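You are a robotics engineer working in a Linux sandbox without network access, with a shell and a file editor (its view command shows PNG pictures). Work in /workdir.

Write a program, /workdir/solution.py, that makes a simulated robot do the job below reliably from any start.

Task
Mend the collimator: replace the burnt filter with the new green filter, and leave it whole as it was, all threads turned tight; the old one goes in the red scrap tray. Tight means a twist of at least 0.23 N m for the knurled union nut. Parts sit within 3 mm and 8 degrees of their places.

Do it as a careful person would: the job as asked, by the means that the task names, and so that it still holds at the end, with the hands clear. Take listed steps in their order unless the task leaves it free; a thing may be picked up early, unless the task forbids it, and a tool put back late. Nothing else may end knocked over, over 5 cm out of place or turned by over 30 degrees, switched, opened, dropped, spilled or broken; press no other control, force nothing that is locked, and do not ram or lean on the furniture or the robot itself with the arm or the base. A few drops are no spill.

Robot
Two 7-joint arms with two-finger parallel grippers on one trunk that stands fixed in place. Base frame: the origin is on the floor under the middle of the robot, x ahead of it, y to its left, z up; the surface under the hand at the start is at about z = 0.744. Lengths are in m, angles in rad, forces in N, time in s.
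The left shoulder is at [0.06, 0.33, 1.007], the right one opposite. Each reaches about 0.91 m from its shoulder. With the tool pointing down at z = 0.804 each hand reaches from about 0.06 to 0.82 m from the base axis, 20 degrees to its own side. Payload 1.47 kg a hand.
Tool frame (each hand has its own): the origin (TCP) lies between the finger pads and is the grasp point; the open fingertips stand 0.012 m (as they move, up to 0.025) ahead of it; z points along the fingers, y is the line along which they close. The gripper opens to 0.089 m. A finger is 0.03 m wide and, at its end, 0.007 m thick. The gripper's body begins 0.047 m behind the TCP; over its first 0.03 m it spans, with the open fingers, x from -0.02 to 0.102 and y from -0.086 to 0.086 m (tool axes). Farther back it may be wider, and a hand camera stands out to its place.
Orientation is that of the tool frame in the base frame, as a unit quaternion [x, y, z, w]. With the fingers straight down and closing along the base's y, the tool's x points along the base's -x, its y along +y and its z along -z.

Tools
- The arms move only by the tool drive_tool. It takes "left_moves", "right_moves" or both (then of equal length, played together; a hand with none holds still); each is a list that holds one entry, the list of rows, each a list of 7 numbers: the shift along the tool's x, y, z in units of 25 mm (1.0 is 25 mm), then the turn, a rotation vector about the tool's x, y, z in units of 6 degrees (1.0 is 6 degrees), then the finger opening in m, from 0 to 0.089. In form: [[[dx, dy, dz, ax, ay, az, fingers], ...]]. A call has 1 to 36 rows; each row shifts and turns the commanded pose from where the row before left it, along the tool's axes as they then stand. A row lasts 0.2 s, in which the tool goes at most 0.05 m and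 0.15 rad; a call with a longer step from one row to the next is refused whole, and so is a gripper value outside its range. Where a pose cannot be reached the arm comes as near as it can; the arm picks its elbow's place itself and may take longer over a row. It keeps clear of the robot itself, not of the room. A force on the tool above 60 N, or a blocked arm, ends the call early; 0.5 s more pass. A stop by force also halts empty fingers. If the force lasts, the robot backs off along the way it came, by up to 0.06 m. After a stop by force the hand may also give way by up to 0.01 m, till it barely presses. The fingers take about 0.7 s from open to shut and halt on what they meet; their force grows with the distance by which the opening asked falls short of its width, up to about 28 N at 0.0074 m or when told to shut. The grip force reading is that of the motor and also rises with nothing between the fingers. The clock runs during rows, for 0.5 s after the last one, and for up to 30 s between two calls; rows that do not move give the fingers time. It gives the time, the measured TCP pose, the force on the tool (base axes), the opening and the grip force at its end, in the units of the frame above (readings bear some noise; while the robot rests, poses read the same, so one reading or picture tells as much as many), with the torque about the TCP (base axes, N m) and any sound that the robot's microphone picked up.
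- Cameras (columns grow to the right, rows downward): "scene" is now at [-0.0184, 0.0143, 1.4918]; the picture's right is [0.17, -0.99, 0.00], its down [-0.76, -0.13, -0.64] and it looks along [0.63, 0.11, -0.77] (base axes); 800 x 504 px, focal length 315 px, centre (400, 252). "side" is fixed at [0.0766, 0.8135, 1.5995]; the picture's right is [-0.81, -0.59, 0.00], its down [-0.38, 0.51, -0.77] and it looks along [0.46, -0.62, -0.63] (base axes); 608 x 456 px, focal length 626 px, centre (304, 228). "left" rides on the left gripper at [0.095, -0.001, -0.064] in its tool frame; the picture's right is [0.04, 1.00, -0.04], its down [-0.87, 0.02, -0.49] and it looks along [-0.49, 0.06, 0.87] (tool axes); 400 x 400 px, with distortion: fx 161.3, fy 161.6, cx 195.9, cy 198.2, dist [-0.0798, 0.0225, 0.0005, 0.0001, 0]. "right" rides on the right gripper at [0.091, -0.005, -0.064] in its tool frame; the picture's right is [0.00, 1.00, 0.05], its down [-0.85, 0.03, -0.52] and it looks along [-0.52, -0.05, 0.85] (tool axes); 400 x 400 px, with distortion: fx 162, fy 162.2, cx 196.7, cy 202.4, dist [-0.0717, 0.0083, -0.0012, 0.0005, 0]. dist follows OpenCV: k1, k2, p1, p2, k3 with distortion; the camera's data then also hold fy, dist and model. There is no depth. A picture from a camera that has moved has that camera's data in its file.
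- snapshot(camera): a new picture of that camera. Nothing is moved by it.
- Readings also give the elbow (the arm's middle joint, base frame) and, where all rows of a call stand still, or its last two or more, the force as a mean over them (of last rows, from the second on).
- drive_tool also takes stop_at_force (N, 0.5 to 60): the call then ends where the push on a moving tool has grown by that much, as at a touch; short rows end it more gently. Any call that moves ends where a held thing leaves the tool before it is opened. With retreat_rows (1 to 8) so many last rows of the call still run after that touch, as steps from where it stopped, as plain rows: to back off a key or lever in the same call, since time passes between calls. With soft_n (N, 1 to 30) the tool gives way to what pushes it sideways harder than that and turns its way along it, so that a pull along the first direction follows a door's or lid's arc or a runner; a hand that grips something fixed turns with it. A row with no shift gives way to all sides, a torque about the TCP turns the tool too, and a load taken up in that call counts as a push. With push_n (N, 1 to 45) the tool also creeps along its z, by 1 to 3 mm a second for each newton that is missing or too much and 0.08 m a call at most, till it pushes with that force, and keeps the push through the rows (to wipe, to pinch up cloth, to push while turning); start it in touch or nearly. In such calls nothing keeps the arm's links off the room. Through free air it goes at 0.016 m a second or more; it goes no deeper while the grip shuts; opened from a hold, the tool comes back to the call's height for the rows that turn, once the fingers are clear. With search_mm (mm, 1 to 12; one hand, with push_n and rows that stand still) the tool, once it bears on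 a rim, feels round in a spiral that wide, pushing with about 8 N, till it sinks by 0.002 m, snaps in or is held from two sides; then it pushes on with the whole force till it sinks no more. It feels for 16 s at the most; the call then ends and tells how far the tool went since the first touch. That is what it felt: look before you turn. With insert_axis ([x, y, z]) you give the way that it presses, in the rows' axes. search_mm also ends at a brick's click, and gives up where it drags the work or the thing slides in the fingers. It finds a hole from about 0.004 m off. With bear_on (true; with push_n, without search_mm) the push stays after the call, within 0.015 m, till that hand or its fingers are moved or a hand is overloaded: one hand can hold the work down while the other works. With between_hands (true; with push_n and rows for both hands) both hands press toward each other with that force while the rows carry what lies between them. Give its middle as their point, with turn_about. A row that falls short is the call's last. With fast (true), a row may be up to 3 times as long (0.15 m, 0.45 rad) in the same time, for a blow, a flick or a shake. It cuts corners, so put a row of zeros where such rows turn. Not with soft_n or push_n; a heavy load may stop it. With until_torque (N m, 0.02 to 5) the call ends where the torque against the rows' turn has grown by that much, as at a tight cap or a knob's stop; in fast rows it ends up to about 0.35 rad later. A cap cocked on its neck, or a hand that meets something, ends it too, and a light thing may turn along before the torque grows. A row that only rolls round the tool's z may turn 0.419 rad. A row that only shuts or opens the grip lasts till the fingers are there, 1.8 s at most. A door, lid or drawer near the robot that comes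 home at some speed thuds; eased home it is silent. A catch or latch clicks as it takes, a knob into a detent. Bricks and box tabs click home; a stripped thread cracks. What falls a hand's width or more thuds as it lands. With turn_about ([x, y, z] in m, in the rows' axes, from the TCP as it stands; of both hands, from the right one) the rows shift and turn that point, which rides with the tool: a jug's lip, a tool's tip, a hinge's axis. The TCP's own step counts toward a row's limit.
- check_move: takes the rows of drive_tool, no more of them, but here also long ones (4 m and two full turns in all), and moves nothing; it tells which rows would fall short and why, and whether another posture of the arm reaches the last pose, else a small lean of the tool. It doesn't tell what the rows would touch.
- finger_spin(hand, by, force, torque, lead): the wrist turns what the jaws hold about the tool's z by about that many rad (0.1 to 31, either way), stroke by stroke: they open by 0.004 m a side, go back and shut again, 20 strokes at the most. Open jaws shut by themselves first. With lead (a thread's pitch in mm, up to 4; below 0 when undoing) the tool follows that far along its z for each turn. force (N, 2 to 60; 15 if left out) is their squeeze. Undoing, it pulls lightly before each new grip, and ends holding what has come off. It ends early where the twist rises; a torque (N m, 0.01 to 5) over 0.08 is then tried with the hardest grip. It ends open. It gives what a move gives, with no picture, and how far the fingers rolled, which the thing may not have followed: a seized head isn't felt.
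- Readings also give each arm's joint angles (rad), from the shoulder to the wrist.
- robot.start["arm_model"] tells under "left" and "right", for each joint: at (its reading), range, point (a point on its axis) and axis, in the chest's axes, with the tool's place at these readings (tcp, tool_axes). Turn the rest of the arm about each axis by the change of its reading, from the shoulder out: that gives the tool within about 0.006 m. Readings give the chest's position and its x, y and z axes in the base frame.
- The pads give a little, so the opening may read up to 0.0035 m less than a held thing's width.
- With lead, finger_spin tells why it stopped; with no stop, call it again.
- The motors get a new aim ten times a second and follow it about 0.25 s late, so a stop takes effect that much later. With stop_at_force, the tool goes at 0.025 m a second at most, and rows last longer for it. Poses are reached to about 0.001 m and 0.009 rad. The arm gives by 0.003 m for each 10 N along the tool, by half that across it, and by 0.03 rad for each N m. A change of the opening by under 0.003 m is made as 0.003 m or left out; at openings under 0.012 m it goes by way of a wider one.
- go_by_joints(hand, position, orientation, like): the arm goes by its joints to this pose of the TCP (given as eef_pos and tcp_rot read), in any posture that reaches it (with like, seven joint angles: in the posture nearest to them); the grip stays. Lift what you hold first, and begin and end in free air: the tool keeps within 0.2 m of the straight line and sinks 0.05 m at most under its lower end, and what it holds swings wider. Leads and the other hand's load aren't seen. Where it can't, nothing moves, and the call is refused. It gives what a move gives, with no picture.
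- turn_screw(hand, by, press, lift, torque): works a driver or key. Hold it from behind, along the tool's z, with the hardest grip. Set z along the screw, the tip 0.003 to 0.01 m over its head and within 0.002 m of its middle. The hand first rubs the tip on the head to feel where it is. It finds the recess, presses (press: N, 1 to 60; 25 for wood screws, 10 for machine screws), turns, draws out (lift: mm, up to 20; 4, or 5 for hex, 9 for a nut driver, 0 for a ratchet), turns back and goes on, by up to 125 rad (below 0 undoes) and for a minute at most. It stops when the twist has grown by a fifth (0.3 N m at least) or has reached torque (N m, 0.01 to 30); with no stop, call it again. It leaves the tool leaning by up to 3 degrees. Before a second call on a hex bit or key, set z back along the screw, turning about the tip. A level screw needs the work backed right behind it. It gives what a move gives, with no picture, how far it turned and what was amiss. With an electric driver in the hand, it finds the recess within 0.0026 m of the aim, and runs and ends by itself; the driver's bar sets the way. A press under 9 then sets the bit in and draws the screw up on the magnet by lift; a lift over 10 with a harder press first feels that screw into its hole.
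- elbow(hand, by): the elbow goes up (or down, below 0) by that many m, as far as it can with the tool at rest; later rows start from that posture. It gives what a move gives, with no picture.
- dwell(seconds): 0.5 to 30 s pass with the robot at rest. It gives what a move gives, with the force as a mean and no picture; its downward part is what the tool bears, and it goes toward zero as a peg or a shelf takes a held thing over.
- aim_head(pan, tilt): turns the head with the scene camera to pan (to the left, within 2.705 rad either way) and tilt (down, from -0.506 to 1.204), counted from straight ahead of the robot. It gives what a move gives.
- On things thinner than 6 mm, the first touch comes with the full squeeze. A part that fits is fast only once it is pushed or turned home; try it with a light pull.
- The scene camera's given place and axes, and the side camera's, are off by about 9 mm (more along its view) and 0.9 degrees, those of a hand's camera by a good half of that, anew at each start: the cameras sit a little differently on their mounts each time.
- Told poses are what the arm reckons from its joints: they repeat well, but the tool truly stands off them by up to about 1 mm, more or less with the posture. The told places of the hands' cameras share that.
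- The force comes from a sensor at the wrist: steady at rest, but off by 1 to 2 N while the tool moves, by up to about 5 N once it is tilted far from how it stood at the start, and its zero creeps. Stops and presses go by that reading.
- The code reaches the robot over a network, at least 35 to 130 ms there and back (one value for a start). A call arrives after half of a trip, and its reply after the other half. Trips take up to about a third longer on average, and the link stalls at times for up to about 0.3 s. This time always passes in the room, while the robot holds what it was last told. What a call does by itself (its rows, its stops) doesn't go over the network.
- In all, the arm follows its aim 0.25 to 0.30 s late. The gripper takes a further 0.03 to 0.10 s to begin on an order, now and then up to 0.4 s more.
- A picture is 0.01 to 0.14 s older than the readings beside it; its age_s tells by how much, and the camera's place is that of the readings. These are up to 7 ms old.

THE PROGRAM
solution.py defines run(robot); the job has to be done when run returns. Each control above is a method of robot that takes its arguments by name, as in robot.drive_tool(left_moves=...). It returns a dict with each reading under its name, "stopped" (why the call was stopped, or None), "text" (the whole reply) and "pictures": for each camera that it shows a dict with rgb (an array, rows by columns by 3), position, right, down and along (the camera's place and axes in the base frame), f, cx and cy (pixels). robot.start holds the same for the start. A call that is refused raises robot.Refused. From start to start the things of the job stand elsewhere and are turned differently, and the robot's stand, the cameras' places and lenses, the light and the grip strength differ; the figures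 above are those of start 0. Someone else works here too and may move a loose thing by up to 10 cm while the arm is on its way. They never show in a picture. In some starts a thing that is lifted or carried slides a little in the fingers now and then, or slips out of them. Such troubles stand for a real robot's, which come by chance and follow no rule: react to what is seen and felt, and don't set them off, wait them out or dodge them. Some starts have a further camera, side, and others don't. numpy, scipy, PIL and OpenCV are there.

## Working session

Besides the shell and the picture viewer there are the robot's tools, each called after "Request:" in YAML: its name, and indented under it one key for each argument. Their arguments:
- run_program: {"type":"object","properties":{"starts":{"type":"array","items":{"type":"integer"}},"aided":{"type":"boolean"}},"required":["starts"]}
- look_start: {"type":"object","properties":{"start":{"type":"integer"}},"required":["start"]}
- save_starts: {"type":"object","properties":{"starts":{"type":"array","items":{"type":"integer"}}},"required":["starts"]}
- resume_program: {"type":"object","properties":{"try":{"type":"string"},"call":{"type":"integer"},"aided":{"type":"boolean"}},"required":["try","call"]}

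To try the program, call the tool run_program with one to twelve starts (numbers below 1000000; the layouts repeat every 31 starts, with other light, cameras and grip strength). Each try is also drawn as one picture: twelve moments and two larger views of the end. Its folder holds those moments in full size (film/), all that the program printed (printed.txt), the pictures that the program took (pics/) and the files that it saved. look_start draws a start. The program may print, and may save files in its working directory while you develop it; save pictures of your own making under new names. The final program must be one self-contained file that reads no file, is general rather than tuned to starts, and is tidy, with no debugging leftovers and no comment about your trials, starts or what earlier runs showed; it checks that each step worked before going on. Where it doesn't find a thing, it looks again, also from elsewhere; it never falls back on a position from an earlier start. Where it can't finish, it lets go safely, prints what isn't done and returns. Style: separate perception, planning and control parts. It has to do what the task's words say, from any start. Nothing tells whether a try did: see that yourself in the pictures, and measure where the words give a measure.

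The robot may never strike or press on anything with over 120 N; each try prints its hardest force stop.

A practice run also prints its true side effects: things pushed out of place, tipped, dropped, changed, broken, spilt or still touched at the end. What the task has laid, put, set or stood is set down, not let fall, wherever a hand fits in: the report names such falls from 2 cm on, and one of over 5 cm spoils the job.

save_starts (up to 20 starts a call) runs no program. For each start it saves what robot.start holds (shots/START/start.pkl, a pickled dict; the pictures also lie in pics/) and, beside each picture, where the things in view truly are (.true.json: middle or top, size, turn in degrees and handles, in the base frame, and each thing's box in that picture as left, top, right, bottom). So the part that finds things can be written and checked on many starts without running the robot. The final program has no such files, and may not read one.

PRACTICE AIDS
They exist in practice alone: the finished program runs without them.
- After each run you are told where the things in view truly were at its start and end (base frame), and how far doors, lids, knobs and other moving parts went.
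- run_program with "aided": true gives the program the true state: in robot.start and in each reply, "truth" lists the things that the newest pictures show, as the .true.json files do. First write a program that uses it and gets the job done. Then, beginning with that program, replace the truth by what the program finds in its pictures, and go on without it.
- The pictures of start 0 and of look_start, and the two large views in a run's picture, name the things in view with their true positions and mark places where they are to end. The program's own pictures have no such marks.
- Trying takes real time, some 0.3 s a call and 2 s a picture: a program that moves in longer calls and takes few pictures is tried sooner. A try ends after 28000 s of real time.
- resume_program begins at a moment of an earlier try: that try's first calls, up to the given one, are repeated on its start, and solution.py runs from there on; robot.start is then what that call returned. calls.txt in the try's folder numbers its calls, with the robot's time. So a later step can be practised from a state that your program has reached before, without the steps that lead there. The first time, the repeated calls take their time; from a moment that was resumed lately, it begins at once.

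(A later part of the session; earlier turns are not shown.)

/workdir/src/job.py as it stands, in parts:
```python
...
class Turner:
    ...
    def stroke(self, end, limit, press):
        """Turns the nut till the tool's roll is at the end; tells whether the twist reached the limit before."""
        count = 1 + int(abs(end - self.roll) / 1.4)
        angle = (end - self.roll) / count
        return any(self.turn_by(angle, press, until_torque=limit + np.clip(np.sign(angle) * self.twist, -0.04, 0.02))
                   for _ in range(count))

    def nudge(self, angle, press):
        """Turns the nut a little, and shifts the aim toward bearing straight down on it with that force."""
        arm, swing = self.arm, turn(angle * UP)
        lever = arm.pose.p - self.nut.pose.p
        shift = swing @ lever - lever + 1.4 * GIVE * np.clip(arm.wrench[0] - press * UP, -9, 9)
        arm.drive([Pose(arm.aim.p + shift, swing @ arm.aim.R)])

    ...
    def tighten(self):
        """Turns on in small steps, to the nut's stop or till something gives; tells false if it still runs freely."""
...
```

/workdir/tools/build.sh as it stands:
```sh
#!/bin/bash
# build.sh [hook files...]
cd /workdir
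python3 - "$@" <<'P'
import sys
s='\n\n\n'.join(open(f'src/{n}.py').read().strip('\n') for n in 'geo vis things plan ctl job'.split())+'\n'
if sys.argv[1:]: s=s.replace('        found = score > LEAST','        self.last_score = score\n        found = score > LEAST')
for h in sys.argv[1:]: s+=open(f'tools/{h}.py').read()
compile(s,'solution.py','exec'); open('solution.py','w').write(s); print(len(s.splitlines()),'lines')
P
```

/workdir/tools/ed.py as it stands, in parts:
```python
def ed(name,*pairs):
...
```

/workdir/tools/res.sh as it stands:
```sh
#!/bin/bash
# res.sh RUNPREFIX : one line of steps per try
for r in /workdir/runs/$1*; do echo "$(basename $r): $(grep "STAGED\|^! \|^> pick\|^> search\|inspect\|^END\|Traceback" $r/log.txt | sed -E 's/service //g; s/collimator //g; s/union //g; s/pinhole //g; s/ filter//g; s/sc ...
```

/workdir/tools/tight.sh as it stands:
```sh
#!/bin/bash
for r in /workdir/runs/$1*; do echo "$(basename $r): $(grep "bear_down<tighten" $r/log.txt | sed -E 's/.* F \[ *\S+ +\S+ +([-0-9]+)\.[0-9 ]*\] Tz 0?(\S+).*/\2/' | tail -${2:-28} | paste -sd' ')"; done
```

```bash
cd /workdir; grep -v "regrip" runs/030_start205/log.txt | sed -E 's/ q \[[^]]*\]//; s/ er \[[^]]*\]//; s/<do_up//; s/<bear_down//; s/\[7[0-9. ]*\] n//' | cut -c1-140
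```

```text
   TRUE stand -90.0  nut 13.0 [724.  68. 792.]
> do_up 
D4 t404 l turn_by<w<stroke n8 p [719.3  68.1 820.5] e [-0.2  0.3  0.4] roll 0.45 tilt 0.35 F [3.4 0.6 0.1] Tz -0.03 w 42.5  
   TRUE stand -90.0  nut -41.0 [725.  68. 792.]
D5 t406 l turn_by<w<stroke n8 p [721.2  72.  820. ] e [ 0.2 -0.5  0.2] roll -0.64 tilt 0.34 F [1.1 1.3 0.3] Tz -0.04 w 42.5  
   TRUE stand -90.0  nut -95.0 [724.  68. 792.]
D6 t408 l turn_by<w<stroke n8 p [724.5  73.5 820. ] e [-0.8  0.4  0.7] roll -1.52 tilt 0.34 F [-2.6  1.5  0.3] Tz -0.01 w 42.5  
   TRUE stand -91.0  nut -148.0 [723.  68. 791.]
D10 t416 l turn_by<w<stroke n8 p [719.6  68.3 820.1] e [ 0.5 -0.3  0.4] roll 0.46 tilt 0.34 F [ 1.1  0.7 -0.1] Tz -0.02 w 42.5  
   TRUE stand -91.0  nut 158.0 [724.  68. 791.]
D11 t419 l turn_by<w<stroke n8 p [720.8  71.6 819.8] e [-0.1  0.   0.4] roll -0.64 tilt 0.34 F [0.7 0.9 0. ] Tz -0.08 w 42.5  
   TRUE stand -91.0  nut 105.0 [723.  68. 791.]
D12 t422 l turn_by<w<stroke n8 p [724.   73.5 819.6] e [-0.3  1.   0.5] roll -1.52 tilt 0.34 F [0.7 0.1 0.1] Tz -0.03 w 42.5  
   TRUE stand -92.0  nut 51.0 [723.  69. 791.]
D16 t432 l turn_by<w<stroke n11 p [719.3  70.1 819.6] e [-0.  -0.2  0.5] roll -0.10 tilt 0.34 F [ 0.7  1.3 -0.2] Tz -0.08 w 42.8  
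   TRUE stand -92.0  nut -29.0 [724.  68. 790.]
D17 t435 l turn_by<w<stroke n11 p [723.1  73.1 819. ] e [-0.8  0.5  0.2] roll -1.52 tilt 0.34 F [ 0.5  1.4 -0.1] Tz -0.03 w 42.8  
   TRUE stand -93.0  nut -109.0 [722.  68. 790.]
D21 t444 l turn_by<w<stroke n8 p [718.7  68.  818.6] e [ 0.7 -0.7  2.7] roll 0.46 tilt 0.35 F [ 3.1 -1.   2.5] Tz -0.01 w 42.8  
   TRUE stand -93.0  nut -163.0 [722.  68. 790.]
D22 t446 l turn_by<w<stroke n8 p [719.8  71.2 818.4] e [-0.1  0.1  3. ] roll -0.63 tilt 0.35 F [-0.6  1.5  4.5] Tz -0.02 w 42.8  
   TRUE stand -93.0  nut 144.0 [722.  68. 790.]
D23 t449 l turn_by<w<stroke n8 p [722.8  71.8 818.2] e [-0.4 -0.3  3. ] roll -1.52 tilt 0.35 F [-0.4  0.6  5.5] Tz -0.02 w 42.8  
   TRUE stand -93.0  nut 91.0 [722.  68. 789.]
D27 t458 l turn_by<w<stroke n11 p [717.9  70.1 814.6] e [ 0.2 -0.1  2.7] roll -0.09 tilt 0.34 F [2.5 0.3 2.3] Tz -0.05 w 42.5  
   TRUE stand -93.0  nut 10.0 [722.  68. 789.]
D28 t460 l turn_by<w<stroke n11 p [723.   73.1 814.3] e [0.1 0.3 3. ] roll -1.51 tilt 0.34 F [-0.7  1.6  6.2] Tz -0.02 w 42.5  
   TRUE stand -93.0  nut -70.0 [722.  68. 789.]
D32 t470 l turn_by<w<stroke n11 p [717.6  70.6 814.5] e [0.2 0.3 2.7] roll -0.07 tilt 0.34 F [2.5 1.  2.9] Tz 0.01 w 42.1  
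   TRUE stand -93.0  nut -150.0 [722.  68. 789.]
D33 t472 l turn_by<w<stroke n11 p [722.5  73.4 814.1] e [-0.6 -0.1  2.9] roll -1.50 tilt 0.34 F [-1.2  2.1  5.6] Tz -0.03 w 42.1  
   TRUE stand -93.0  nut 130.0 [722.  68. 788.]
D37 t481 l turn_by<w<stroke n11 p [717.5  70.3 813.4] e [ 0.1 -0.4  2.5] roll -0.04 tilt 0.34 F [1.  0.9 3.8] Tz -0.03 w 42.5  
   TRUE stand -93.0  nut 51.0 [722.  68. 788.]
D38 t484 l turn_by<w<stroke n11 p [722.1  73.2 813.1] e [-0.4  0.1  3. ] roll -1.50 tilt 0.35 F [-0.5  0.8  5.8] Tz 0.01 w 42.5  
   TRUE stand -94.0  nut -30.0 [721.  68. 788.]
D42 t494 l turn_by<w<stroke n11 p [717.5  70.4 812.8] e [ 0.5 -0.3  2.8] roll -0.02 tilt 0.34 F [0.9 0.8 3. ] Tz 0.00 w 42.8  
   TRUE stand -94.0  nut -110.0 [722.  68. 787.]
D43 t497 l turn_by<w<stroke n11 p [721.8  73.1 812.4] e [-0.1  0.3  2.9] roll -1.49 tilt 0.34 F [1.5 1.3 0.3] Tz 0.02 w 42.8 stopped in row 
   TRUE stand -94.0  nut 170.0 [721.  68. 787.]
D47 t504 l nudge<tighten<w n1 p [718.6  65.1 815.1] e [ 0.1 -0.3  3.8] roll 1.44 tilt 0.34 F [-0.3  0.9  3.7] Tz 0.20 w 42.8  
D48 t505 l nudge<tighten<w n1 p [719.3  65.  815.2] e [ 1.2 -0.1  5.9] roll 1.41 tilt 0.34 F [-2.   0.8  9. ] Tz 0.23 w 42.8  
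D49 t506 l nudge<tighten<w n1 p [720.   64.7 815.2] e [ 1.9 -0.4  7.5] roll 1.38 tilt 0.34 F [-0.6  0.5 12.9] Tz 0.24 w 42.8  
D50 t507 l nudge<tighten<w n1 p [720.4  64.8 815. ] e [ 1.5 -0.   7.7] roll 1.36 tilt 0.34 F [-1.   1.1 15.7] Tz 0.22 w 42.8  
D51 t507 l nudge<tighten<w n1 p [720.3  65.  814.8] e [1.  0.  7.1] roll 1.33 tilt 0.34 F [ 0.7  0.6 15.4] Tz 0.25 w 42.8  
D52 t508 l nudge<tighten<w n1 p [720.3  65.1 814.6] e [0.9 0.1 6.8] roll 1.30 tilt 0.34 F [-1.7  1.4 18.4] Tz 0.25 w 42.8  
D53 t509 l nudge<tighten<w n1 p [720.2  65.2 814.6] e [ 1.  -0.1  6.1] roll 1.28 tilt 0.34 F [-1.5  1.4 17.6] Tz 0.26 w 42.8  
D54 t510 l nudge<tighten<w n1 p [720.   65.4 814.2] e [ 0.9 -0.1  5.4] roll 1.25 tilt 0.34 F [ 1.9  0.6 16.4] Tz 0.27 w 42.8  
D55 t511 l nudge<tighten<w n1 p [720.   65.5 814. ] e [ 0.6 -0.   4.7] roll 1.22 tilt 0.34 F [-1.   1.  17.4] Tz 0.29 w 42.8  
D56 t512 l nudge<tighten<w n1 p [719.3  65.3 813.6] e [ 0.1 -0.4  3.3] roll 1.19 tilt 0.34 F [ 2.  -0.1 14.2] Tz 0.30 w 42.8  
D57 t512 l nudge<tighten<w n1 p [719.   65.4 813.4] e [-0.4 -0.2  2.7] roll 1.16 tilt 0.34 F [ 0.8  0.  13.2] Tz 0.32 w 42.8  
D58 t513 l nudge<tighten<w n1 p [718.7  65.7 813.2] e [-0.5  0.2  2.2] roll 1.13 tilt 0.34 F [ 1.6 -0.3 12.7] Tz 0.31 w 42.8  
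D59 t514 l nudge<tighten<w n1 p [718.9  65.7 813.1] e [-0.3  0.1  1.8] roll 1.10 tilt 0.34 F [ 1.   0.1 11.8] Tz 0.31 w 42.8  
D60 t515 l nudge<tighten<w n1 p [718.8  65.7 813.1] e [-0.3 -0.   1.9] roll 1.08 tilt 0.34 F [ 1.2  0.  10.4] Tz 0.30 w 42.8  
D61 t516 l nudge<tighten<w n1 p [718.6  65.8 813. ] e [-0.4  0.   2. ] roll 1.04 tilt 0.34 F [ 0.8  0.2 10.4] Tz 0.30 w 42.8  
D62 t517 l nudge<tighten<w n1 p [718.4  65.8 813. ] e [-0.4 -0.1  2. ] roll 1.02 tilt 0.34 F [ 1.   0.  10.7] Tz 0.30 w 42.8  
D63 t518 l nudge<ease_off<tighten<w n1 p [718.   65.7 813. ] e [-0.8 -0.1 -1.4] roll 1.02 tilt 0.34 F [ 3.3 -0.6  5.7] Tz 0.12 w 42.8  
D64 t518 l nudge<ease_off<tighten<w n1 p [717.6  65.9 813. ] e [-1.2  0.4 -2.1] roll 1.01 tilt 0.34 F [ 2.9 -0.4  3.1] Tz 0.11 w 42.8  
D65 t519 l nudge<ease_off<tighten<w n1 p [717.6  65.9 813. ] e [-1.   0.5 -1.8] roll 1.01 tilt 0.34 F [ 2.6 -1.   2.6] Tz 0.09 w 42.8  
D66 t520 l nudge<ease_off<tighten<w n1 p [717.6  65.9 813. ] e [-0.9  0.5 -1.7] roll 1.00 tilt 0.33 F [0.9 0.3 0.9] Tz 0.06 w 42.8  
   TRUE stand -106.0  nut 147.0 [722.  68. 787.]
END real 1067
```

```bash
cd /workdir && grep -E "^D(2[3-9]|3[0-2]|4[3-7]) " runs/030_start205/log.txt | sed -E 's/ q \[[^]]*\]//; s/ er \[[^]]*\]//; s/<do_up//; s/<bear_down//' | cut -c1-150
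```

```text
D23 t449 l turn_by<w<stroke n8 p [722.8  71.8 818.2] e [-0.4 -0.3  3. ] roll -1.52 tilt 0.35 F [-0.4  0.6  5.5] Tz -0.02 w 42.8  
D24 t450 l jaws<release<regrip n1 p [722.7  71.8 818.1] e [-0.3 -0.1  2.5] roll -1.52 tilt 0.35 F [ 0.3  0.4 -0.5] Tz -0.01 w 57.2  
D25 t453 l regrip n12 p [719.4  65.1 814.5] e [-0.8  0.4 -3.2] roll 1.42 tilt 0.33 F [0.7 0.6 0. ] Tz 0.00 w 57.2  
D26 t455 l jaws<grip<regrip n1 p [719.6  64.5 815.2] e [-0.6 -0.7 -0.2] roll 1.42 tilt 0.33 F [ 2.1 -1.8 -0.2] Tz 0.03 w 42.5  
D27 t458 l turn_by<w<stroke n11 p [717.9  70.1 814.6] e [ 0.2 -0.1  2.7] roll -0.09 tilt 0.34 F [2.5 0.3 2.3] Tz -0.05 w 42.5  
D28 t460 l turn_by<w<stroke n11 p [723.   73.1 814.3] e [0.1 0.3 3. ] roll -1.51 tilt 0.34 F [-0.7  1.6  6.2] Tz -0.02 w 42.5  
D29 t462 l jaws<release<regrip n1 p [722.9  73.  814.2] e [-0.1  0.2  2.6] roll -1.51 tilt 0.34 F [0.5 0.5 0.1] Tz -0.03 w 56.2  
D30 t465 l regrip n12 p [719.1  64.6 814.8] e [-0.7 -0.2 -2.2] roll 1.44 tilt 0.33 F [0.5 0.5 0.1] Tz -0.01 w 56.2  
D31 t467 l jaws<grip<regrip n1 p [719.4  64.3 815.1] e [-0.3 -0.6 -0.7] roll 1.44 tilt 0.33 F [0.7 0.5 0.1] Tz 0.00 w 42.1  
D32 t470 l turn_by<w<stroke n11 p [717.6  70.6 814.5] e [0.2 0.3 2.7] roll -0.07 tilt 0.34 F [2.5 1.  2.9] Tz 0.01 w 42.1  
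D43 t497 l turn_by<w<stroke n11 p [721.8  73.1 812.4] e [-0.1  0.3  2.9] roll -1.49 tilt 0.34 F [1.5 1.3 0.3] Tz 0.02 w 42.8 stopped in row 11 (left h
D44 t498 l jaws<release<regrip<tighten<w n1 p [721.8  73.  812.3] e [ 0.1 -0.  -0.1] roll -1.49 tilt 0.34 F [0.7 0.9 0.1] Tz -0.03 w 57.2  
D45 t501 l regrip<tighten<w n12 p [718.2  65.4 814.8] e [-0.7  0.1 -0.3] roll 1.46 tilt 0.34 F [0.5 0.4 0.1] Tz 0.00 w 57.2  
D46 t503 l jaws<grip<regrip<tighten<w n1 p [718.4  65.1 815.1] e [-0.3 -0.2  0.1] roll 1.46 tilt 0.34 F [0.7 0.4 0.1] Tz 0.01 w 42.8  
D47 t504 l nudge<tighten<w n1 p [718.6  65.1 815.1] e [ 0.1 -0.3  3.8] roll 1.44 tilt 0.34 F [-0.3  0.9  3.7] Tz 0.20 w 42.8  
```

```bash
cd /workdir && PYTHONPATH=tools python3 - <<'P'
from ed import ed
ed('job', """            if self.stroke(-self.span, 0.12, press) and self.tighten():
""", """            if not self.stroke(-self.span, 0.12, press):
                self.nudge(0, 0)
            elif self.tighten():
""")
P
tools/build.sh hook; awk 'length>120' src/*.py; sed -n '/def do_up/,/def tighten/p' src/job.py; export OMP_NUM_THREADS=1 OPENBLAS_NUM_THREADS=1; timeout 500 python3 tools/mock.py 0 5 | cut -c1-100
```

```text
1921 lines
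    def do_up(self):
        """Runs the nut down till it resists and tightens it. It must have gone down its whole thread.

        After the first turn the hand bears on it, so that the stand doesn't turn along when the nut seats.
        """
        for _ in range(int(8 * np.pi / self.span) + 8):
            if self.roll < 0.3 - self.span:
                self.regrip(self.span)
            press = 1.5 if self.scene.nut_rise > THREAD_LENGTH - 2 * np.pi * LEAD else HOLD_DOWN / 2
            if not self.stroke(-self.span, 0.12, press):
                self.nudge(0, 0)
            elif self.tighten():
                if self.scene.nut_rise > SEATED_RISE:
                    self.scene.sound_layers = 0
                    raise Mishap("the union nut jams on its thread")
                return
        raise Mishap("the union nut doesn't take its thread")

    def tighten(self):
0 OK clock 393 cpu 17 l0 l0 l0 l0 l0 l0 l.34 l0 l-.1 l0 l.34 l0 l0 l0 l0 l0 l0 
5 OK clock 480 cpu 17 r.17 r.17 r.17 r.17 r.17 r.17 r.17 r.17 l.34 r0 r.30 l.34 l.34 l.34 l.34 l.34 
```

Request:
run_program:
  starts: [205,112,108,129,158,160,100,101,156,161]
  aided: true

```text
start 205: the program ran to its end; ended at 593 s after 350 calls; force stops 0; side effects: none; picture: runs/031_start205/film.png
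truly, at the start (base frame, m): collimator service stand middle [0.724, 0.068, 0.754], turned -92.0 degrees; green filter middle [0.521, 0.166, 0.75], turned -109.0 degrees; brass collimator tube middle [0.724, 0.068, 0.822], turned -92.0 degrees; knurled union nut middle [0.724, 0.068, 0.787], turned -92.0 degrees; red scrap tray top [0.584, -0.126, 0.738], turned 106.0 degrees; service board middle [0.569, 0.229, 0.738], turned -83.0 degrees; crystallising dish middle [0.474, 0.036, 0.749], turned -86.0 degrees; reagent jar middle [0.436, -0.363, 0.789], turned 49.0 degrees; red scrap tray middle [0.584, -0.126, 0.748], turned -74.0 degrees
truly, at the end (base frame, m): collimator service stand middle [0.722, 0.075, 0.754], turned -117.0 degrees; green filter middle [0.722, 0.075, 0.777], turned 156.0 degrees; brass collimator tube middle [0.723, 0.074, 0.822], turned -114.0 degrees; knurled union nut middle [0.722, 0.075, 0.787], turned 174.0 degrees; burnt filter middle [0.584, -0.124, 0.746], turned -8.0 degrees; red scrap tray top [0.584, -0.126, 0.738], turned 106.0 degrees; reagent jar middle [0.436, -0.363, 0.789], turned 49.0 degrees; lint-free cloth middle [0.654, -0.475, 0.845], its own corners [[0.749, -0.539, 0.845], [0.719, -0.385, 0.846], [0.564, -0.412, 0.847], [0.594, -0.567, 0.846]], 100% lying open; service board middle [0.569, 0.229, 0.738], turned -83.0 degrees
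Trying again: the collimator tube slipped out.
Stopped: something slips before the union nut is tight. Not done: put the collimator together and tighten its nut.

start 112: the program ran to its end; ended at 535 s after 304 calls; force stops 0; side effects: none; picture: runs/031_start112/film.png
truly, at the start (base frame, m): collimator service stand middle [0.724, 0.068, 0.754], turned -92.0 degrees; green filter middle [0.521, 0.166, 0.75], turned -109.0 degrees; brass collimator tube middle [0.724, 0.068, 0.822], turned -92.0 degrees; knurled union nut middle [0.724, 0.068, 0.787], turned -92.0 degrees; red scrap tray top [0.584, -0.126, 0.738], turned 106.0 degrees; red scrap tray middle [0.584, -0.126, 0.748], turned -74.0 degrees; crystallising dish middle [0.474, 0.036, 0.749], turned -86.0 degrees; reagent jar middle [0.436, -0.363, 0.789], turned 49.0 degrees; service board middle [0.569, 0.229, 0.738], turned -83.0 degrees; lint-free cloth middle [0.654, -0.475, 0.845], its own corners [[0.749, -0.539, 0.845], [0.719, -0.385, 0.846], [0.564, -0.412, 0.847], [0.594, -0.567, 0.846]], 100% lying open
truly, at the end (base frame, m): collimator service stand middle [0.72, 0.067, 0.754], turned -94.0 degrees; green filter middle [0.721, 0.067, 0.777], turned -179.0 degrees; blue pinhole disc middle [0.721, 0.067, 0.788], turned -95.0 degrees; brass collimator tube middle [0.721, 0.067, 0.822], turned -95.0 degrees; knurled union nut middle [0.72, 0.067, 0.787], turned -156.0 degrees; burnt filter middle [0.585, -0.125, 0.746], turned -78.0 degrees; red scrap tray top [0.584, -0.126, 0.738], turned 106.0 degrees; reagent jar middle [0.436, -0.363, 0.789], turned 49.0 degrees; lint-free cloth middle [0.654, -0.475, 0.845], its own corners [[0.749, -0.539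, 0.845], [0.719, -0.385, 0.846], [0.564, -0.412, 0.847], [0.594, -0.567, 0.846]], 100% lying open

start 108: the program ran to its end; ended at 549 s after 307 calls; force stops 0; side effects: none; picture: runs/031_start108/film.png
truly, at the start (base frame, m): collimator service stand middle [0.707, -0.052, 0.763], turned -111.0 degrees; green filter middle [0.497, 0.157, 0.755], turned -137.0 degrees; brass collimator tube middle [0.707, -0.052, 0.83], turned -111.0 degrees; knurled union nut middle [0.707, -0.052, 0.795], turned -111.0 degrees; red scrap tray top [0.635, -0.246, 0.749], turned 91.0 degrees; service board middle [0.591, 0.123, 0.749], turned -88.0 degrees; crystallising dish middle [0.439, -0.139, 0.76], turned -151.0 degrees; red scrap tray middle [0.635, -0.246, 0.76], turned -89.0 degrees
truly, at the end (base frame, m): collimator service stand middle [0.701, -0.054, 0.763], turned -111.0 degrees; green filter middle [0.701, -0.053, 0.786], turned -33.0 degrees; brass collimator tube middle [0.702, -0.054, 0.83], turned -110.0 degrees; knurled union nut middle [0.701, -0.054, 0.795], turned -55.0 degrees; burnt filter middle [0.636, -0.246, 0.756], turned 148.0 degrees; red scrap tray top [0.635, -0.246, 0.749], turned 91.0 degrees; crystallising dish middle [0.439, -0.139, 0.76], turned -151.0 degrees; lint-free cloth middle [0.668, -0.588, 0.856], its own corners [[0.765, -0.649, 0.856], [0.729, -0.496, 0.857], [0.576, -0.529, 0.858], [0.612, -0.682, 0.856]], 100% lying open

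start 129: the program ran to its end; ended at 539 s after 333 calls; force stops 0; side effects: none; picture: runs/031_start129/film.png
truly, at the start (base frame, m): collimator service stand middle [0.701, -0.071, 0.761], turned -103.0 degrees; green filter middle [0.724, 0.031, 0.753], turned 3.0 degrees; brass collimator tube middle [0.701, -0.071, 0.828], turned -103.0 degrees; knurled union nut middle [0.701, -0.071, 0.794], turned -103.0 degrees; red scrap tray top [0.637, -0.266, 0.746], turned 130.0 degrees; solvent bottle middle [0.446, -0.452, 0.847], turned 55.0 degrees; red scrap tray middle [0.637, -0.266, 0.756], turned -50.0 degrees; lint-free cloth middle [0.654, -0.589, 0.853], its own corners [[0.745, -0.659, 0.853], [0.724, -0.503, 0.854], [0.568, -0.521, 0.855], [0.589, -0.677, 0.854]], 100% lying open; crystallising dish middle [0.528, -0.078, 0.758], turned -125.0 degrees; service board middle [0.688, 0.114, 0.746], turned -91.0 degrees
truly, at the end (base frame, m): collimator service stand middle [0.7, -0.071, 0.761], turned -104.0 degrees; green filter middle [0.7, -0.071, 0.784], turned -109.0 degrees; brass collimator tube middle [0.7, -0.07, 0.828], turned -140.0 degrees; knurled union nut middle [0.7, -0.071, 0.794], turned 157.0 degrees; burnt filter middle [0.634, -0.267, 0.753], turned -154.0 degrees; red scrap tray top [0.637, -0.266, 0.746], turned 130.0 degrees; solvent bottle middle [0.446, -0.452, 0.847], turned 55.0 degrees; lint-free cloth middle [0.654, -0.589, 0.853], its own corners [[0.745, -0.659, 0.853], [0.724, -0.503, 0.854], [0.568, -0.521, 0.855], [0.589, -0.677, 0.854]], 100% lying open

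start 158: the program ran to its end; ended at 484 s after 294 calls; force stops 0; side effects: none; picture: runs/031_start158/film.png
truly, at the start (base frame, m): collimator service stand middle [0.674, 0.009, 0.762], turned -76.0 degrees; green filter middle [0.631, 0.156, 0.757], turned -62.0 degrees; brass collimator tube middle [0.674, 0.009, 0.834], turned -76.0 degrees; knurled union nut middle [0.674, 0.009, 0.797], turned -76.0 degrees; red scrap tray top [0.701, -0.156, 0.746], turned 129.0 degrees; crystallising dish middle [0.474, -0.05, 0.758], turned -127.0 degrees; red scrap tray middle [0.701, -0.156, 0.757], turned -51.0 degrees; solvent bottle middle [0.528, 0.418, 0.847], turned -24.0 degrees; service board middle [0.652, 0.17, 0.746], turned -86.0 degrees
truly, at the end (base frame, m): collimator service stand middle [0.674, 0.009, 0.762], turned -76.0 degrees; green filter middle [0.673, 0.009, 0.786], turned -110.0 degrees; blue pinhole disc middle [0.674, 0.009, 0.799], turned -31.0 degrees; brass collimator tube middle [0.673, 0.009, 0.834], turned 54.0 degrees; knurled union nut middle [0.674, 0.009, 0.797], turned -162.0 degrees; burnt filter middle [0.703, -0.159, 0.754], turned -159.0 degrees; red scrap tray top [0.701, -0.156, 0.746], turned 129.0 degrees; solvent bottle middle [0.528, 0.418, 0.847], turned -24.0 degrees

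start 160: the program ran to its end; ended at 543 s after 335 calls; force stops 0; side effects: none; picture: runs/031_start160/film.png
truly, at the start (base frame, m): collimator service stand middle [0.701, -0.071, 0.761], turned -103.0 degrees; green filter middle [0.724, 0.031, 0.753], turned 3.0 degrees; brass collimator tube middle [0.701, -0.071, 0.828], turned -103.0 degrees; knurled union nut middle [0.701, -0.071, 0.794], turned -103.0 degrees; red scrap tray top [0.637, -0.266, 0.746], turned 130.0 degrees; solvent bottle middle [0.446, -0.452, 0.847], turned 55.0 degrees; red scrap tray middle [0.637, -0.266, 0.756], turned -50.0 degrees; lint-free cloth middle [0.654, -0.589, 0.853], its own corners [[0.745, -0.659, 0.853], [0.724, -0.503, 0.854], [0.568, -0.521, 0.855], [0.589, -0.677, 0.854]], 100% lying open; crystallising dish middle [0.528, -0.078, 0.758], turned -125.0 degrees; service board middle [0.688, 0.114, 0.746], turned -91.0 degrees
truly, at the end (base frame, m): collimator service stand middle [0.701, -0.069, 0.761], turned -119.0 degrees; green filter middle [0.702, -0.07, 0.784], turned 68.0 degrees; brass collimator tube middle [0.702, -0.07, 0.828], turned 180.0 degrees; knurled union nut middle [0.701, -0.069, 0.794], turned 160.0 degrees; burnt filter middle [0.637, -0.264, 0.753], turned -134.0 degrees; red scrap tray top [0.637, -0.266, 0.746], turned 130.0 degrees; solvent bottle middle [0.446, -0.452, 0.847], turned 55.0 degrees; lint-free cloth middle [0.654, -0.589, 0.853], its own corners [[0.745, -0.659, 0.853], [0.724, -0.503, 0.854], [0.568, -0.521, 0.855], [0.589, -0.677, 0.854]], 100% lying open

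start 100: the program ran to its end; ended at 493 s after 272 calls; force stops 0; side effects: none; picture: runs/031_start100/film.png
truly, at the start (base frame, m): collimator service stand middle [0.597, 0.017, 0.769], turned -88.0 degrees; green filter middle [0.623, 0.21, 0.764], turned -78.0 degrees; brass collimator tube middle [0.597, 0.017, 0.84], turned -88.0 degrees; knurled union nut middle [0.597, 0.017, 0.803], turned -88.0 degrees; red scrap tray top [0.646, -0.148, 0.753], turned 97.0 degrees; crystallising dish middle [0.516, -0.103, 0.764], turned -131.0 degrees; reagent jar middle [0.502, -0.296, 0.803], turned -116.0 degrees; red scrap tray middle [0.646, -0.148, 0.763], turned -83.0 degrees; lab bottle middle [0.555, 0.412, 0.82], turned 119.0 degrees; service board middle [0.64, 0.166, 0.753], turned -89.0 degrees
truly, at the end (base frame, m): collimator service stand middle [0.596, 0.018, 0.769], turned -88.0 degrees; green filter middle [0.596, 0.018, 0.793], turned -141.0 degrees; blue pinhole disc middle [0.597, 0.017, 0.805], turned -71.0 degrees; brass collimator tube middle [0.597, 0.017, 0.84], turned -103.0 degrees; knurled union nut middle [0.596, 0.018, 0.803], turned -165.0 degrees; burnt filter middle [0.65, -0.147, 0.761], turned -130.0 degrees; red scrap tray top [0.646, -0.148, 0.753], turned 97.0 degrees; lab bottle middle [0.555, 0.412, 0.82], turned 119.0 degrees; reagent jar middle [0.502, -0.296, 0.803], turned -116.0 degrees; lint-free cloth middle [0.716, -0.524, 0.86], its own corners [[0.816, -0.58, 0.86], [0.774, -0.429, 0.861], [0.622, -0.469, 0.862], [0.664, -0.62, 0.86]], 100% lying open

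start 101: the program ran to its end; ended at 400 s after 240 calls; force stops 0; side effects: none; picture: runs/031_start101/film.png
truly, at the start (base frame, m): collimator service stand middle [0.648, -0.056, 0.761], turned -67.0 degrees; green filter middle [0.54, 0.112, 0.757], turned -100.0 degrees; brass collimator tube middle [0.648, -0.056, 0.829], turned -67.0 degrees; knurled union nut middle [0.648, -0.056, 0.795], turned -89.0 degrees; red scrap tray top [0.628, -0.211, 0.746], turned 105.0 degrees; red scrap tray middle [0.628, -0.211, 0.755], turned -75.0 degrees; service board middle [0.599, 0.122, 0.746], turned -68.0 degrees; crystallising dish middle [0.463, -0.054, 0.757], turned -104.0 degrees; lint-free cloth middle [0.735, -0.559, 0.853], its own corners [[0.836, -0.613, 0.853], [0.79, -0.463, 0.854], [0.639, -0.506, 0.855], [0.685, -0.656, 0.854]], 100% lying open
truly, at the end (base frame, m): collimator service stand middle [0.646, -0.057, 0.761], turned -67.0 degrees; green filter middle [0.646, -0.057, 0.784], turned -50.0 degrees; brass collimator tube middle [0.647, -0.057, 0.829], turned -67.0 degrees; knurled union nut middle [0.646, -0.057, 0.794], turned -99.0 degrees; burnt filter middle [0.626, -0.211, 0.753], turned -132.0 degrees; red scrap tray top [0.628, -0.211, 0.746], turned 105.0 degrees

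start 156: the program ran to its end; ended at 453 s after 259 calls; force stops 0; side effects: none; picture: runs/031_start156/film.png
truly, at the start (base frame, m): collimator service stand middle [0.621, -0.035, 0.75], turned -85.0 degrees; green filter middle [0.657, 0.172, 0.746], turned 171.0 degrees; brass collimator tube middle [0.621, -0.035, 0.821], turned -85.0 degrees; knurled union nut middle [0.621, -0.035, 0.785], turned -85.0 degrees; red scrap tray top [0.596, -0.192, 0.735], turned 85.0 degrees; conical flask middle [0.429, -0.403, 0.803], turned 92.0 degrees; lint-free cloth middle [0.675, -0.52, 0.842], its own corners [[0.774, -0.579, 0.842], [0.734, -0.426, 0.843], [0.581, -0.463, 0.844], [0.621, -0.616, 0.842]], 100% lying open; red scrap tray middle [0.596, -0.192, 0.746], turned -95.0 degrees; service board middle [0.595, 0.205, 0.735], turned -90.0 degrees; crystallising dish middle [0.413, -0.069, 0.747], turned -127.0 degrees; sponge middle [0.869, -0.511, 0.857]
truly, at the end (base frame, m): collimator service stand middle [0.619, -0.037, 0.75], turned -87.0 degrees; green filter middle [0.619, -0.037, 0.774], turned -174.0 degrees; blue pinhole disc middle [0.619, -0.037, 0.786], turned -70.0 degrees; brass collimator tube middle [0.62, -0.037, 0.821], turned 133.0 degrees; knurled union nut middle [0.619, -0.037, 0.785], turned 11.0 degrees; burnt filter middle [0.597, -0.192, 0.743], turned -97.0 degrees; red scrap tray top [0.596, -0.192, 0.735], turned 85.0 degrees; conical flask middle [0.429, -0.403, 0.803], turned 92.0 degrees; lint-free cloth middle [0.675, -0.52, 0.842], its own corners [[0.774, -0.579, 0.842], [0.734, -0.426, 0.843], [0.581, -0.463, 0.844], [0.621, -0.616, 0.842]], 100% lying open

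start 161: the program ran to its end; ended at 418 s after 247 calls; force stops 0; side effects: none; picture: runs/031_start161/film.png
truly, at the start (base frame, m): collimator service stand middle [0.651, 0.048, 0.768], turned -111.0 degrees; green filter middle [0.614, 0.208, 0.764], turned -34.0 degrees; brass collimator tube middle [0.651, 0.048, 0.839], turned -111.0 degrees; knurled union nut middle [0.651, 0.048, 0.803], turned -111.0 degrees; red scrap tray top [0.639, -0.137, 0.752], turned 54.0 degrees; conical flask middle [0.499, -0.351, 0.821], turned 102.0 degrees; crystallising dish middle [0.497, -0.012, 0.763], turned -64.0 degrees; red scrap tray middle [0.639, -0.137, 0.763], turned -126.0 degrees; bench cleaner spray middle [0.528, 0.428, 0.883], turned 99.0 degrees; service board middle [0.67, 0.215, 0.752], turned -103.0 degrees
truly, at the end (base frame, m): collimator service stand middle [0.651, 0.048, 0.768], turned -111.0 degrees; green filter middle [0.651, 0.048, 0.792], turned -80.0 degrees; blue pinhole disc middle [0.652, 0.048, 0.804], turned -52.0 degrees; brass collimator tube middle [0.652, 0.048, 0.839], turned 56.0 degrees; knurled union nut middle [0.651, 0.048, 0.803], turned 33.0 degrees; burnt filter middle [0.636, -0.132, 0.76], turned -121.0 degrees; red scrap tray top [0.64, -0.137, 0.752], turned 54.0 degrees; bench cleaner spray middle [0.528, 0.428, 0.883], turned 99.0 degrees; conical flask middle [0.499, -0.351, 0.821], turned 102.0 degrees; lint-free cloth middle [0.712, -0.503, 0.859], its own corners [[0.807, -0.568, 0.859], [0.777, -0.413, 0.86], [0.622, -0.44, 0.861], [0.652, -0.594, 0.859]], 100% lying open; long-stemmed green ball middle [0.651, 0.481, 0.804], turned 90.0 degrees
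```

```bash
cd /workdir && tools/tight.sh 031; tools/res.sh 031_start205; grep -c has_landed runs/031*/log.txt | tr '\n' ' '; for r in 205; do awk '/^> do_up/{f=1} f' runs/031_start$r/log.txt | tail -50 | sed -E 's/ q \[[^]]*\]//; s/<do_up//; s/<bear_down//; s/<screw_on//' | cut -c1-165; done; awk '/^> do_up/{f=1} f' runs/031_start100/log.txt | sed -n 12,34p | sed -E 's/ q \[[^]]*\]//; s/ er \[[^]]*\]//; s/<do_up//; s/<bear_down//; s/<screw_on//' | cut -c1-145
```

```text
031_start100: .16 .14 .18 .21 .23 .24 .24 .24 .24 .42
031_start101: .16 .17 .19 .20 .20 .21 .21 .20 .61
031_start108: .24 .25 .27 .31 .32 .31 .33 .68
031_start112: .16 .16 .15 .15 .41
031_start129: .26 .28 .29 .30 .33 .33 .31 .42
031_start156: .16 .18 .19 .18 .19 .22 .36 .35 .35 .35 .32 .30 .24 .21 .17 .14 .28 .37 .39
031_start158: .17 .18 .19 .20 .20 .24 .24 .23 .23 .62
031_start160: .20 .27 .33 .25 .22 .24 .35 .33 .29 .29 .31 .27 .26 .28 .28 .26
031_start161: .18 .18 .20 .21 .23 .25 .27 .28 .27 .27 .47
031_start205: .02 .14 .14 .08 .09 .07 .15 .20 .22 .21 .20 .23 .25 .22 .23 .21 .19 .19 .19 .23 .15 .18 .17 .17
031_start205: ?green [.07 0/0] nut>b tube>b disc>b burnt>t green>s disc>s ?disc [.92 0/0] disc>s tube>s !(tube slipped out')) ?tube [.97 0/0] tube>s nut>s ! do_up: Unfinished('something slips before the nut is tight') ! deliver: Unfinished('something slips before the nut is tight') 1261
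runs/031_start100/log.txt:0 runs/031_start101/log.txt:0 runs/031_start108/log.txt:0 runs/031_start112/log.txt:0 runs/031_start129/log.txt:0 runs/031_start156/log.txt:0 runs/031_start158/log.txt:0 runs/031_start160/log.txt:0 runs/031_start161/log.txt:0 runs/031_start205/log.txt:0 D304 t533 l regrip n11 p [720.2  68.1 816.8] e [-0.2  0.5  0.4] er [-6.  2. -1.] roll 1.17 tilt 0.33 F [0.6 0.4 0.1] Tz 0.01 w 55.4  
D305 t535 l jaws<grip<regrip n1 p [720.4  68.5 816.3] e [ 0.   0.8 -0.2] er [-4.  3. -0.] roll 1.16 tilt 0.33 F [0.4 0.7 0.2] Tz 0.02 w 42.5  
D306 t537 l turn_by<stroke n10 p [719.5  72.6 815.7] e [0.3 0.  2.7] er [-2. -2. -2.] roll -0.38 tilt 0.34 F [ 1.4 -0.5  3.2] Tz -0.01 w 42.5  
D307 t540 l turn_by<stroke n10 p [722.4  75.1 815.1] e [-0.5  0.4  2.7] er [-2.  2. -2.] roll -1.63 tilt 0.34 F [ 3.2 -0.7  3.5] Tz 0.01 w 42.5  
D308 t541 l nudge n1 p [722.4  75.1 815.1] e [-0.9  0.2  0.4] er [-4.  3. -1.] roll -1.63 tilt 0.34 F [ 1.2 -0.1  3.1] Tz -0.02 w 42.5  
D309 t542 l jaws<release<regrip n1 p [722.6  75.8 813. ] e [-0.4  0.9 -1.6] er [-4.  4. -1.] roll -1.63 tilt 0.34 F [ 0.5  0.7 -0.1] Tz -0.04 w 56.9  
D310 t545 l regrip n11 p [719.3  67.9 815. ] e [-0.7 -0.1 -0.8] er [-6.  4.  2.] roll 1.18 tilt 0.33 F [0.8 0.2 0. ] Tz 0.03 w 56.9  
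D311 t546 l jaws<grip<regrip n1 p [719.4  68.  815.8] e [-0.4  0.   0.2] er [-5.  5.  2.] roll 1.17 tilt 0.33 F [ 0.8  0.5 -0.1] Tz 0.00 w 42.8  
D312 t549 l turn_by<stroke n11 p [718.4  73.1 815.3] e [ 0.5 -0.3  2.8] er [-2. -2. -3.] roll -0.39 tilt 0.34 F [2.8 0.1 2.7] Tz -0.04 w 42.8  
D313 t552 l turn_by<stroke n11 p [722.9  75.9 814.7] e [0.4 0.3 2.7] er [-2.  3.  0.] roll -1.63 tilt 0.34 F [ 2.7 -0.6  4.2] Tz 0.01 w 42.8  
D314 t553 l nudge n1 p [722.9  75.9 814.7] e [-0.3  0.1  0.3] er [-3.  5.  0.] roll -1.63 tilt 0.34 F [0.3 1.2 3.7] Tz -0.01 w 42.8  
D315 t554 l jaws<release<regrip n1 p [722.9  75.7 812.7] e [-0.2 -0.  -1.5] er [-4.  5. -0.] roll -1.63 tilt 0.34 F [0.5 0.5 0.1] Tz -0.04 w 57.2  
D316 t557 l regrip n11 p [719.5  68.5 815.2] e [-0.1  0.3  0. ] er [-2.  6. -2.] roll 1.17 tilt 0.33 F [0.7 0.5 0.2] Tz -0.01 w 57.2  
D317 t558 l jaws<grip<regrip n1 p [719.8  68.4 815.5] e [0.2 0.1 0.3] er [-3.  4. -5.] roll 1.17 tilt 0.33 F [0.6 0.8 2.4] Tz 0.00 w 42.8  
D318 t561 l turn_by<stroke n10 p [717.9  72.4 814.9] e [-0.6 -0.6  2.7] er [ -3.  -1. 116.] roll -0.23 tilt 0.34 F [-1.   0.6  1.1] Tz -0.14 w 42.8 stopped in row 10
D319 t562 l nudge<tighten n1 p [719.   73.1 815.1] e [1.4 0.4 4.1] er [-3. -3.  8.] roll -0.26 tilt 0.34 F [-2.2  0.7  5.8] Tz 0.02 w 42.8  
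D320 t563 l nudge<tighten n1 p [720.   73.3 814.9] e [1.7 0.4 6.3] er [-7. -5.  9.] roll -0.30 tilt 0.35 F [-0.3  0.1  8.9] Tz 0.14 w 42.8  
D321 t564 l nudge<tighten n1 p [720.6  73.1 814.6] e [1.2 0.1 7.1] er [-8. -8. 11.] roll -0.33 tilt 0.35 F [-0.7  0.7 12.3] Tz 0.14 w 42.8  
D322 t564 l nudge<tighten n1 p [720.8  73.3 814.3] e [0.8 0.2 7. ] er [ -8. -11.   4.] roll -0.38 tilt 0.36 F [-2.6  1.  14.7] Tz 0.08 w 42.8  
D323 t565 l nudge<tighten n1 p [720.9  73.4 813.4] e [0.8 0.1 5.5] er [-3. -9.  7.] roll -0.41 tilt 0.36 F [-1.3 -0.1 14.7] Tz 0.09 w 42.5  
D324 t566 l nudge<tighten n1 p [720.8  73.6 812.9] e [0.6 0.2 3.8] er [-7. -9.  7.] roll -0.45 tilt 0.36 F [ 1.9 -0.8 12. ] Tz 0.07 w 42.5  
D325 t567 l nudge<tighten n1 p [720.4  73.8 812.8] e [-0.3  0.3  2.9] er [ -3. -10.   1.] roll -0.48 tilt 0.36 F [ 0.  -0.5 10.9] Tz 0.15 w 42.1  
D326 t568 l nudge<tighten n1 p [720.5  73.9 812.8] e [-0.   0.3  2.5] er [ -0. -10.   7.] roll -0.52 tilt 0.36 F [ 0.4  0.4 10.8] Tz 0.20 w 42.1  
D327 t569 l nudge<tighten n1 p [720.5  74.  812.8] e [-0.1  0.1  2.2] er [-1. -5.  9.] roll -0.55 tilt 0.36 F [ 0.9 -0.7  9.7] Tz 0.22 w 42.1  
D328 t570 l nudge<tighten n1 p [720.6  74.2 812.8] e [-0.1  0.2  2.4] er [ 0. -7.  6.] roll -0.58 tilt 0.36 F [ 1.3 -0.2 10.3] Tz 0.21 w 42.1  
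D329 t570 l nudge<tighten n1 p [720.6  74.4 812.8] e [-0.3  0.2  2.4] er [-2. -5. 12.] roll -0.61 tilt 0.36 F [ 1.3 -0.3 10.3] Tz 0.20 w 42.1  
D330 t571 l nudge<tighten n1 p [720.5  75.1 812.6] e [-0.5  0.8  2.1] er [-3. -2.  6.] roll -0.65 tilt 0.36 F [-1.3  0.9 11.3] Tz 0.23 w 42.1  
D331 t572 l nudge<tighten n1 p [720.   75.6 812.6] e [-0.6  0.7  1.4] er [-2. -0.  7.] roll -0.68 tilt 0.36 F [0.4 0.  9.9] Tz 0.25 w 42.1  
D332 t573 l nudge<tighten n1 p [720.1  76.3 812.7] e [-0.4  0.9  1.5] er [-1.  3.  7.] roll -0.72 tilt 0.35 F [0.2 0.2 8.5] Tz 0.22 w 42.1  
D333 t574 l nudge<tighten n1 p [720.   76.1 812.6] e [-0.4  0.3  2. ] er [-2. -3.  9.] roll -0.75 tilt 0.36 F [0.8 0.9 8.9] Tz 0.23 w 42.1  
D334 t574 l nudge<tighten n1 p [720.1  76.4 812.6] e [-0.4  0.1  2.1] er [-2. -2. 11.] roll -0.78 tilt 0.36 F [ 0.7 -0.3  8.6] Tz 0.21 w 42.1  
D335 t575 l nudge<tighten n1 p [720.4  76.9 812.6] e [-0.2  0.5  2.3] er [-1.  3.  6.] roll -0.81 tilt 0.35 F [0.3 0.5 8.6] Tz 0.19 w 42.1  
D336 t576 l nudge<tighten n1 p [720.2  76.8 812.6] e [-0.5 -0.   2.4] er [-1. -1.  6.] roll -0.85 tilt 0.35 F [0.8 0.  8.8] Tz 0.19 w 42.1  
D337 t577 l nudge<tighten n1 p [720.2  77.3 812.6] e [-0.5  0.3  2.4] er [-3. -0.  5.] roll -0.88 tilt 0.35 F [-1.   0.9  9.4] Tz 0.19 w 42.1  
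D338 t578 l nudge<tighten n1 p [720.3  77.6 812.3] e [-0.2  0.2  1.9] er [-6.  1.  8.] roll -0.91 tilt 0.36 F [0.7 0.  8.9] Tz 0.23 w 42.1  
D339 t579 l nudge<tighten n1 p [720.8  78.1 812.3] e [0.1 0.4 1.4] er [-3.  2.  2.] roll -0.95 tilt 0.35 F [-1.3  0.4  7.6] Tz 0.15 w 42.1  
D340 t580 l nudge<tighten n1 p [720.7  78.1 812.3] e [0.  0.1 1.5] er [-3. -1.  7.] roll -0.97 tilt 0.35 F [1.3 0.7 7.5] Tz 0.18 w 42.1  
D341 t580 l nudge<tighten n1 p [720.4  78.5 812.6] e [-0.6  0.2  1.9] er [-5.  0.  6.] roll -1.00 tilt 0.35 F [-1.4  0.7  8.6] Tz 0.17 w 42.1  
D342 t581 l nudge<tighten n1 p [720.1  79.2 812.7] e [-0.7  0.5  2.2] er [-5.  0.  6.] roll -1.04 tilt 0.35 F [1.  1.1 7.2] Tz 0.17 w 42.1  
D343 t582 l nudge<ease_off<tighten n1 p [720.1  79.2 812.7] e [-0.6  0.  -1.2] er [-7.  1.  6.] roll -1.05 tilt 0.36 F [1.3 0.  3.9] Tz 0.15 w 42.1  
D344 t583 l nudge<ease_off<tighten n1 p [719.8  79.3 812.7] e [-1.   0.2 -1.9] er [-6. -0.  2.] roll -1.05 tilt 0.36 F [ 3.  -0.3  1.9] Tz 0.03 w 42.1  
D345 t584 l nudge<ease_off<tighten n1 p [719.7  79.4 812.7] e [-1.2  0.  -1.6] er [-6. -0. -1.] roll -1.05 tilt 0.35 F [1.6 0.  2.1] Tz 0.06 w 42.1  
D346 t584 l nudge<ease_off<tighten n1 p [719.5  79.5 812.8] e [-1.2 -0.  -1.6] er [-5. -1. -5.] roll -1.06 tilt 0.35 F [2.9 0.  0.7] Tz 0.03 w 42.1  
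D347 t586 l nudge<ease_off<tighten n1 p [719.5  79.4 812.8] e [-1.1 -0.2 -1.5] er [-6. -3. -3.] roll -1.05 tilt 0.35 F [0.4 0.7 0.1] Tz 0.02 w 42.1  
! do_up: Unfinished('something slips before the union nut is tight')
! deliver: Unfinished('something slips before the union nut is tight')
D348 t588 l jaws<release<leave n1 p [719.8  79.4 813.6] e [-0.5 -0.  -0.2] er [-3.  5. -2.] roll -1.04 tilt 0.34 F [0.6 0.7 0.4] Tz -0.05 w 60.5  
D349 t590 l go<rest<leave n9 p [ 711.2   85.1 1080.7] e [0.4 2.2 0.7] er [-5.  2. -2.] roll -0.80 tilt 0.35 F [0.6 0.6 0.3] Tz -0.07 w 60.5  
J350 left [-0.1 -0.6 -0.1  2.2 -0.1  1.5 -1.1] None
END real 1261
D229 t421 l nudge n1 p [596.5  18.4 835.6] e [-0.1  0.2  0.3] roll -2.35 tilt 0.00 F [ 0.7 -0.1 -0.1] Tz -0.05 w 44.5  
D230 t422 l jaws<release<regrip n1 p [596.5  18.4 835.6] e [-0.1  0.1  0.2] roll -2.35 tilt 0.00 F [ 0.3 -0.3  0.2] Tz -0.01 w 58.5  
D231 t425 l regrip n14 p [596.3  18.  835.6] e [-0.  -0.2  0.6] roll 2.44 tilt -0.00 F [0.  0.1 0.1] Tz -0.01 w 58.5  
D232 t427 l jaws<grip<regrip n1 p [596.7  18.  836. ] e [ 0.4 -0.1  0.8] roll 2.43 tilt -0.00 F [ 0.1 -0.2 -0.4] Tz -0.02 w 44.5  
D233 t430 l turn_by<stroke n11 p [596.3  17.7 835.7] e [ 0.  -0.4  3. ] roll 1.24 tilt -0.00 F [-4.4  2.2  5.7] Tz 0.02 w 44.5  
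D234 t433 l turn_by<stroke n11 p [595.8  18.5 835.3] e [-0.4  0.1  2.9] roll 0.06 tilt 0.00 F [-1.6  0.8  4.7] Tz 0.01 w 44.5  
D235 t436 l turn_by<stroke n11 p [596.4  18.7 834.9] e [-0.5 -0.3  2.9] roll -1.14 tilt -0.00 F [-2.  -0.4  4.2] Tz 0.01 w 44.5  
D236 t438 l turn_by<stroke n11 p [596.8  18.2 834.6] e [-0.1  0.1  3. ] roll -2.35 tilt -0.00 F [-3.6  3.5  6.8] Tz 0.02 w 44.5  
D237 t439 l nudge n1 p [596.8  18.2 834.6] e [ 0.5 -0.5 -0.1] roll -2.35 tilt -0.00 F [ 2.2 -1.7  0.7] Tz -0.02 w 44.5  
D238 t440 l jaws<release<regrip n1 p [596.4  19.2 833.1] e [ 0.1  0.6 -1.5] roll -2.35 tilt 0.01 F [-0.2 -0.1 -0.4] Tz -0.02 w 58.5  
D239 t444 l regrip n13 p [596.4  18.5 833.3] e [ 0.2  0.4 -0.5] roll 2.43 tilt -0.00 F [-0.3 -0.2 -0.5] Tz -0.01 w 58.5  
D240 t445 l jaws<grip<regrip n1 p [596.4  18.4 833.5] e [ 0.1  0.2 -0.2] roll 2.43 tilt -0.00 F [-0.3  0.   0. ] Tz -0.01 w 43.9  
D241 t448 l turn_by<stroke n10 p [596.6  18.2 833.2] e [-0.  -0.2  3. ] roll 1.24 tilt -0.00 F [-2.3  1.4  4.7] Tz 0.02 w 43.9  
D242 t450 l turn_by<stroke n10 p [596.5  18.1 832.8] e [-0.1 -0.   2.9] roll 0.05 tilt -0.00 F [-2.9  1.8  4.7] Tz 0.02 w 43.9  
D243 t453 l turn_by<stroke n10 p [596.3  17.9 832.5] e [-0.2 -0.2  3. ] roll -1.14 tilt -0.00 F [-3.7  2.6  5.9] Tz 0.02 w 43.9  
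D244 t456 l turn_by<stroke n10 p [596.2  18.1 832.2] e [ 0.1 -0.   3. ] roll -2.35 tilt -0.00 F [-1.   1.3  5.7] Tz 0.02 w 43.9  
D245 t457 l nudge n1 p [596.2  18.1 832.2] e [ 0.2 -0.3  0.1] roll -2.35 tilt -0.00 F [ 2.3 -2.2  0.5] Tz 0.02 w 43.9  
D246 t458 l jaws<release<regrip n1 p [595.2  19.2 831.2] e [-0.7  0.8 -0.9] roll -2.35 tilt 0.01 F [-0.1 -0.3 -0.1] Tz -0.01 w 57.1  
D247 t461 l regrip n14 p [596.4  18.2 831.7] e [ 0.   0.1 -0.8] roll 2.44 tilt 0.00 F [-0.1 -0.1  0. ] Tz -0.01 w 57.1  
D248 t463 l jaws<grip<regrip n1 p [596.4  18.1 831.8] e [ 0.  -0.  -0.4] roll 2.44 tilt 0.01 F [-0.5 -0.3  0.2] Tz -0.01 w 44.5  
D249 t466 l turn_by<stroke n11 p [596.3  18.1 831.4] e [-0.  -0.   2.9] roll 1.25 tilt 0.00 F [-2.   1.2  4.7] Tz 0.02 w 44.5  
D250 t469 l turn_by<stroke n11 p [596.4  18.1 831.1] e [ 0.1 -0.1  3. ] roll 0.06 tilt 0.00 F [-0.3  0.6  5.4] Tz 0.01 w 44.5  
D251 t471 l turn_by<stroke n11 p [596.5  18.1 830.9] e [0.2 0.  3.1] roll -0.85 tilt 0.00 F [0.1 0.5 0.1] Tz -0.17 w 44.5 stopped in row 10 (left
```

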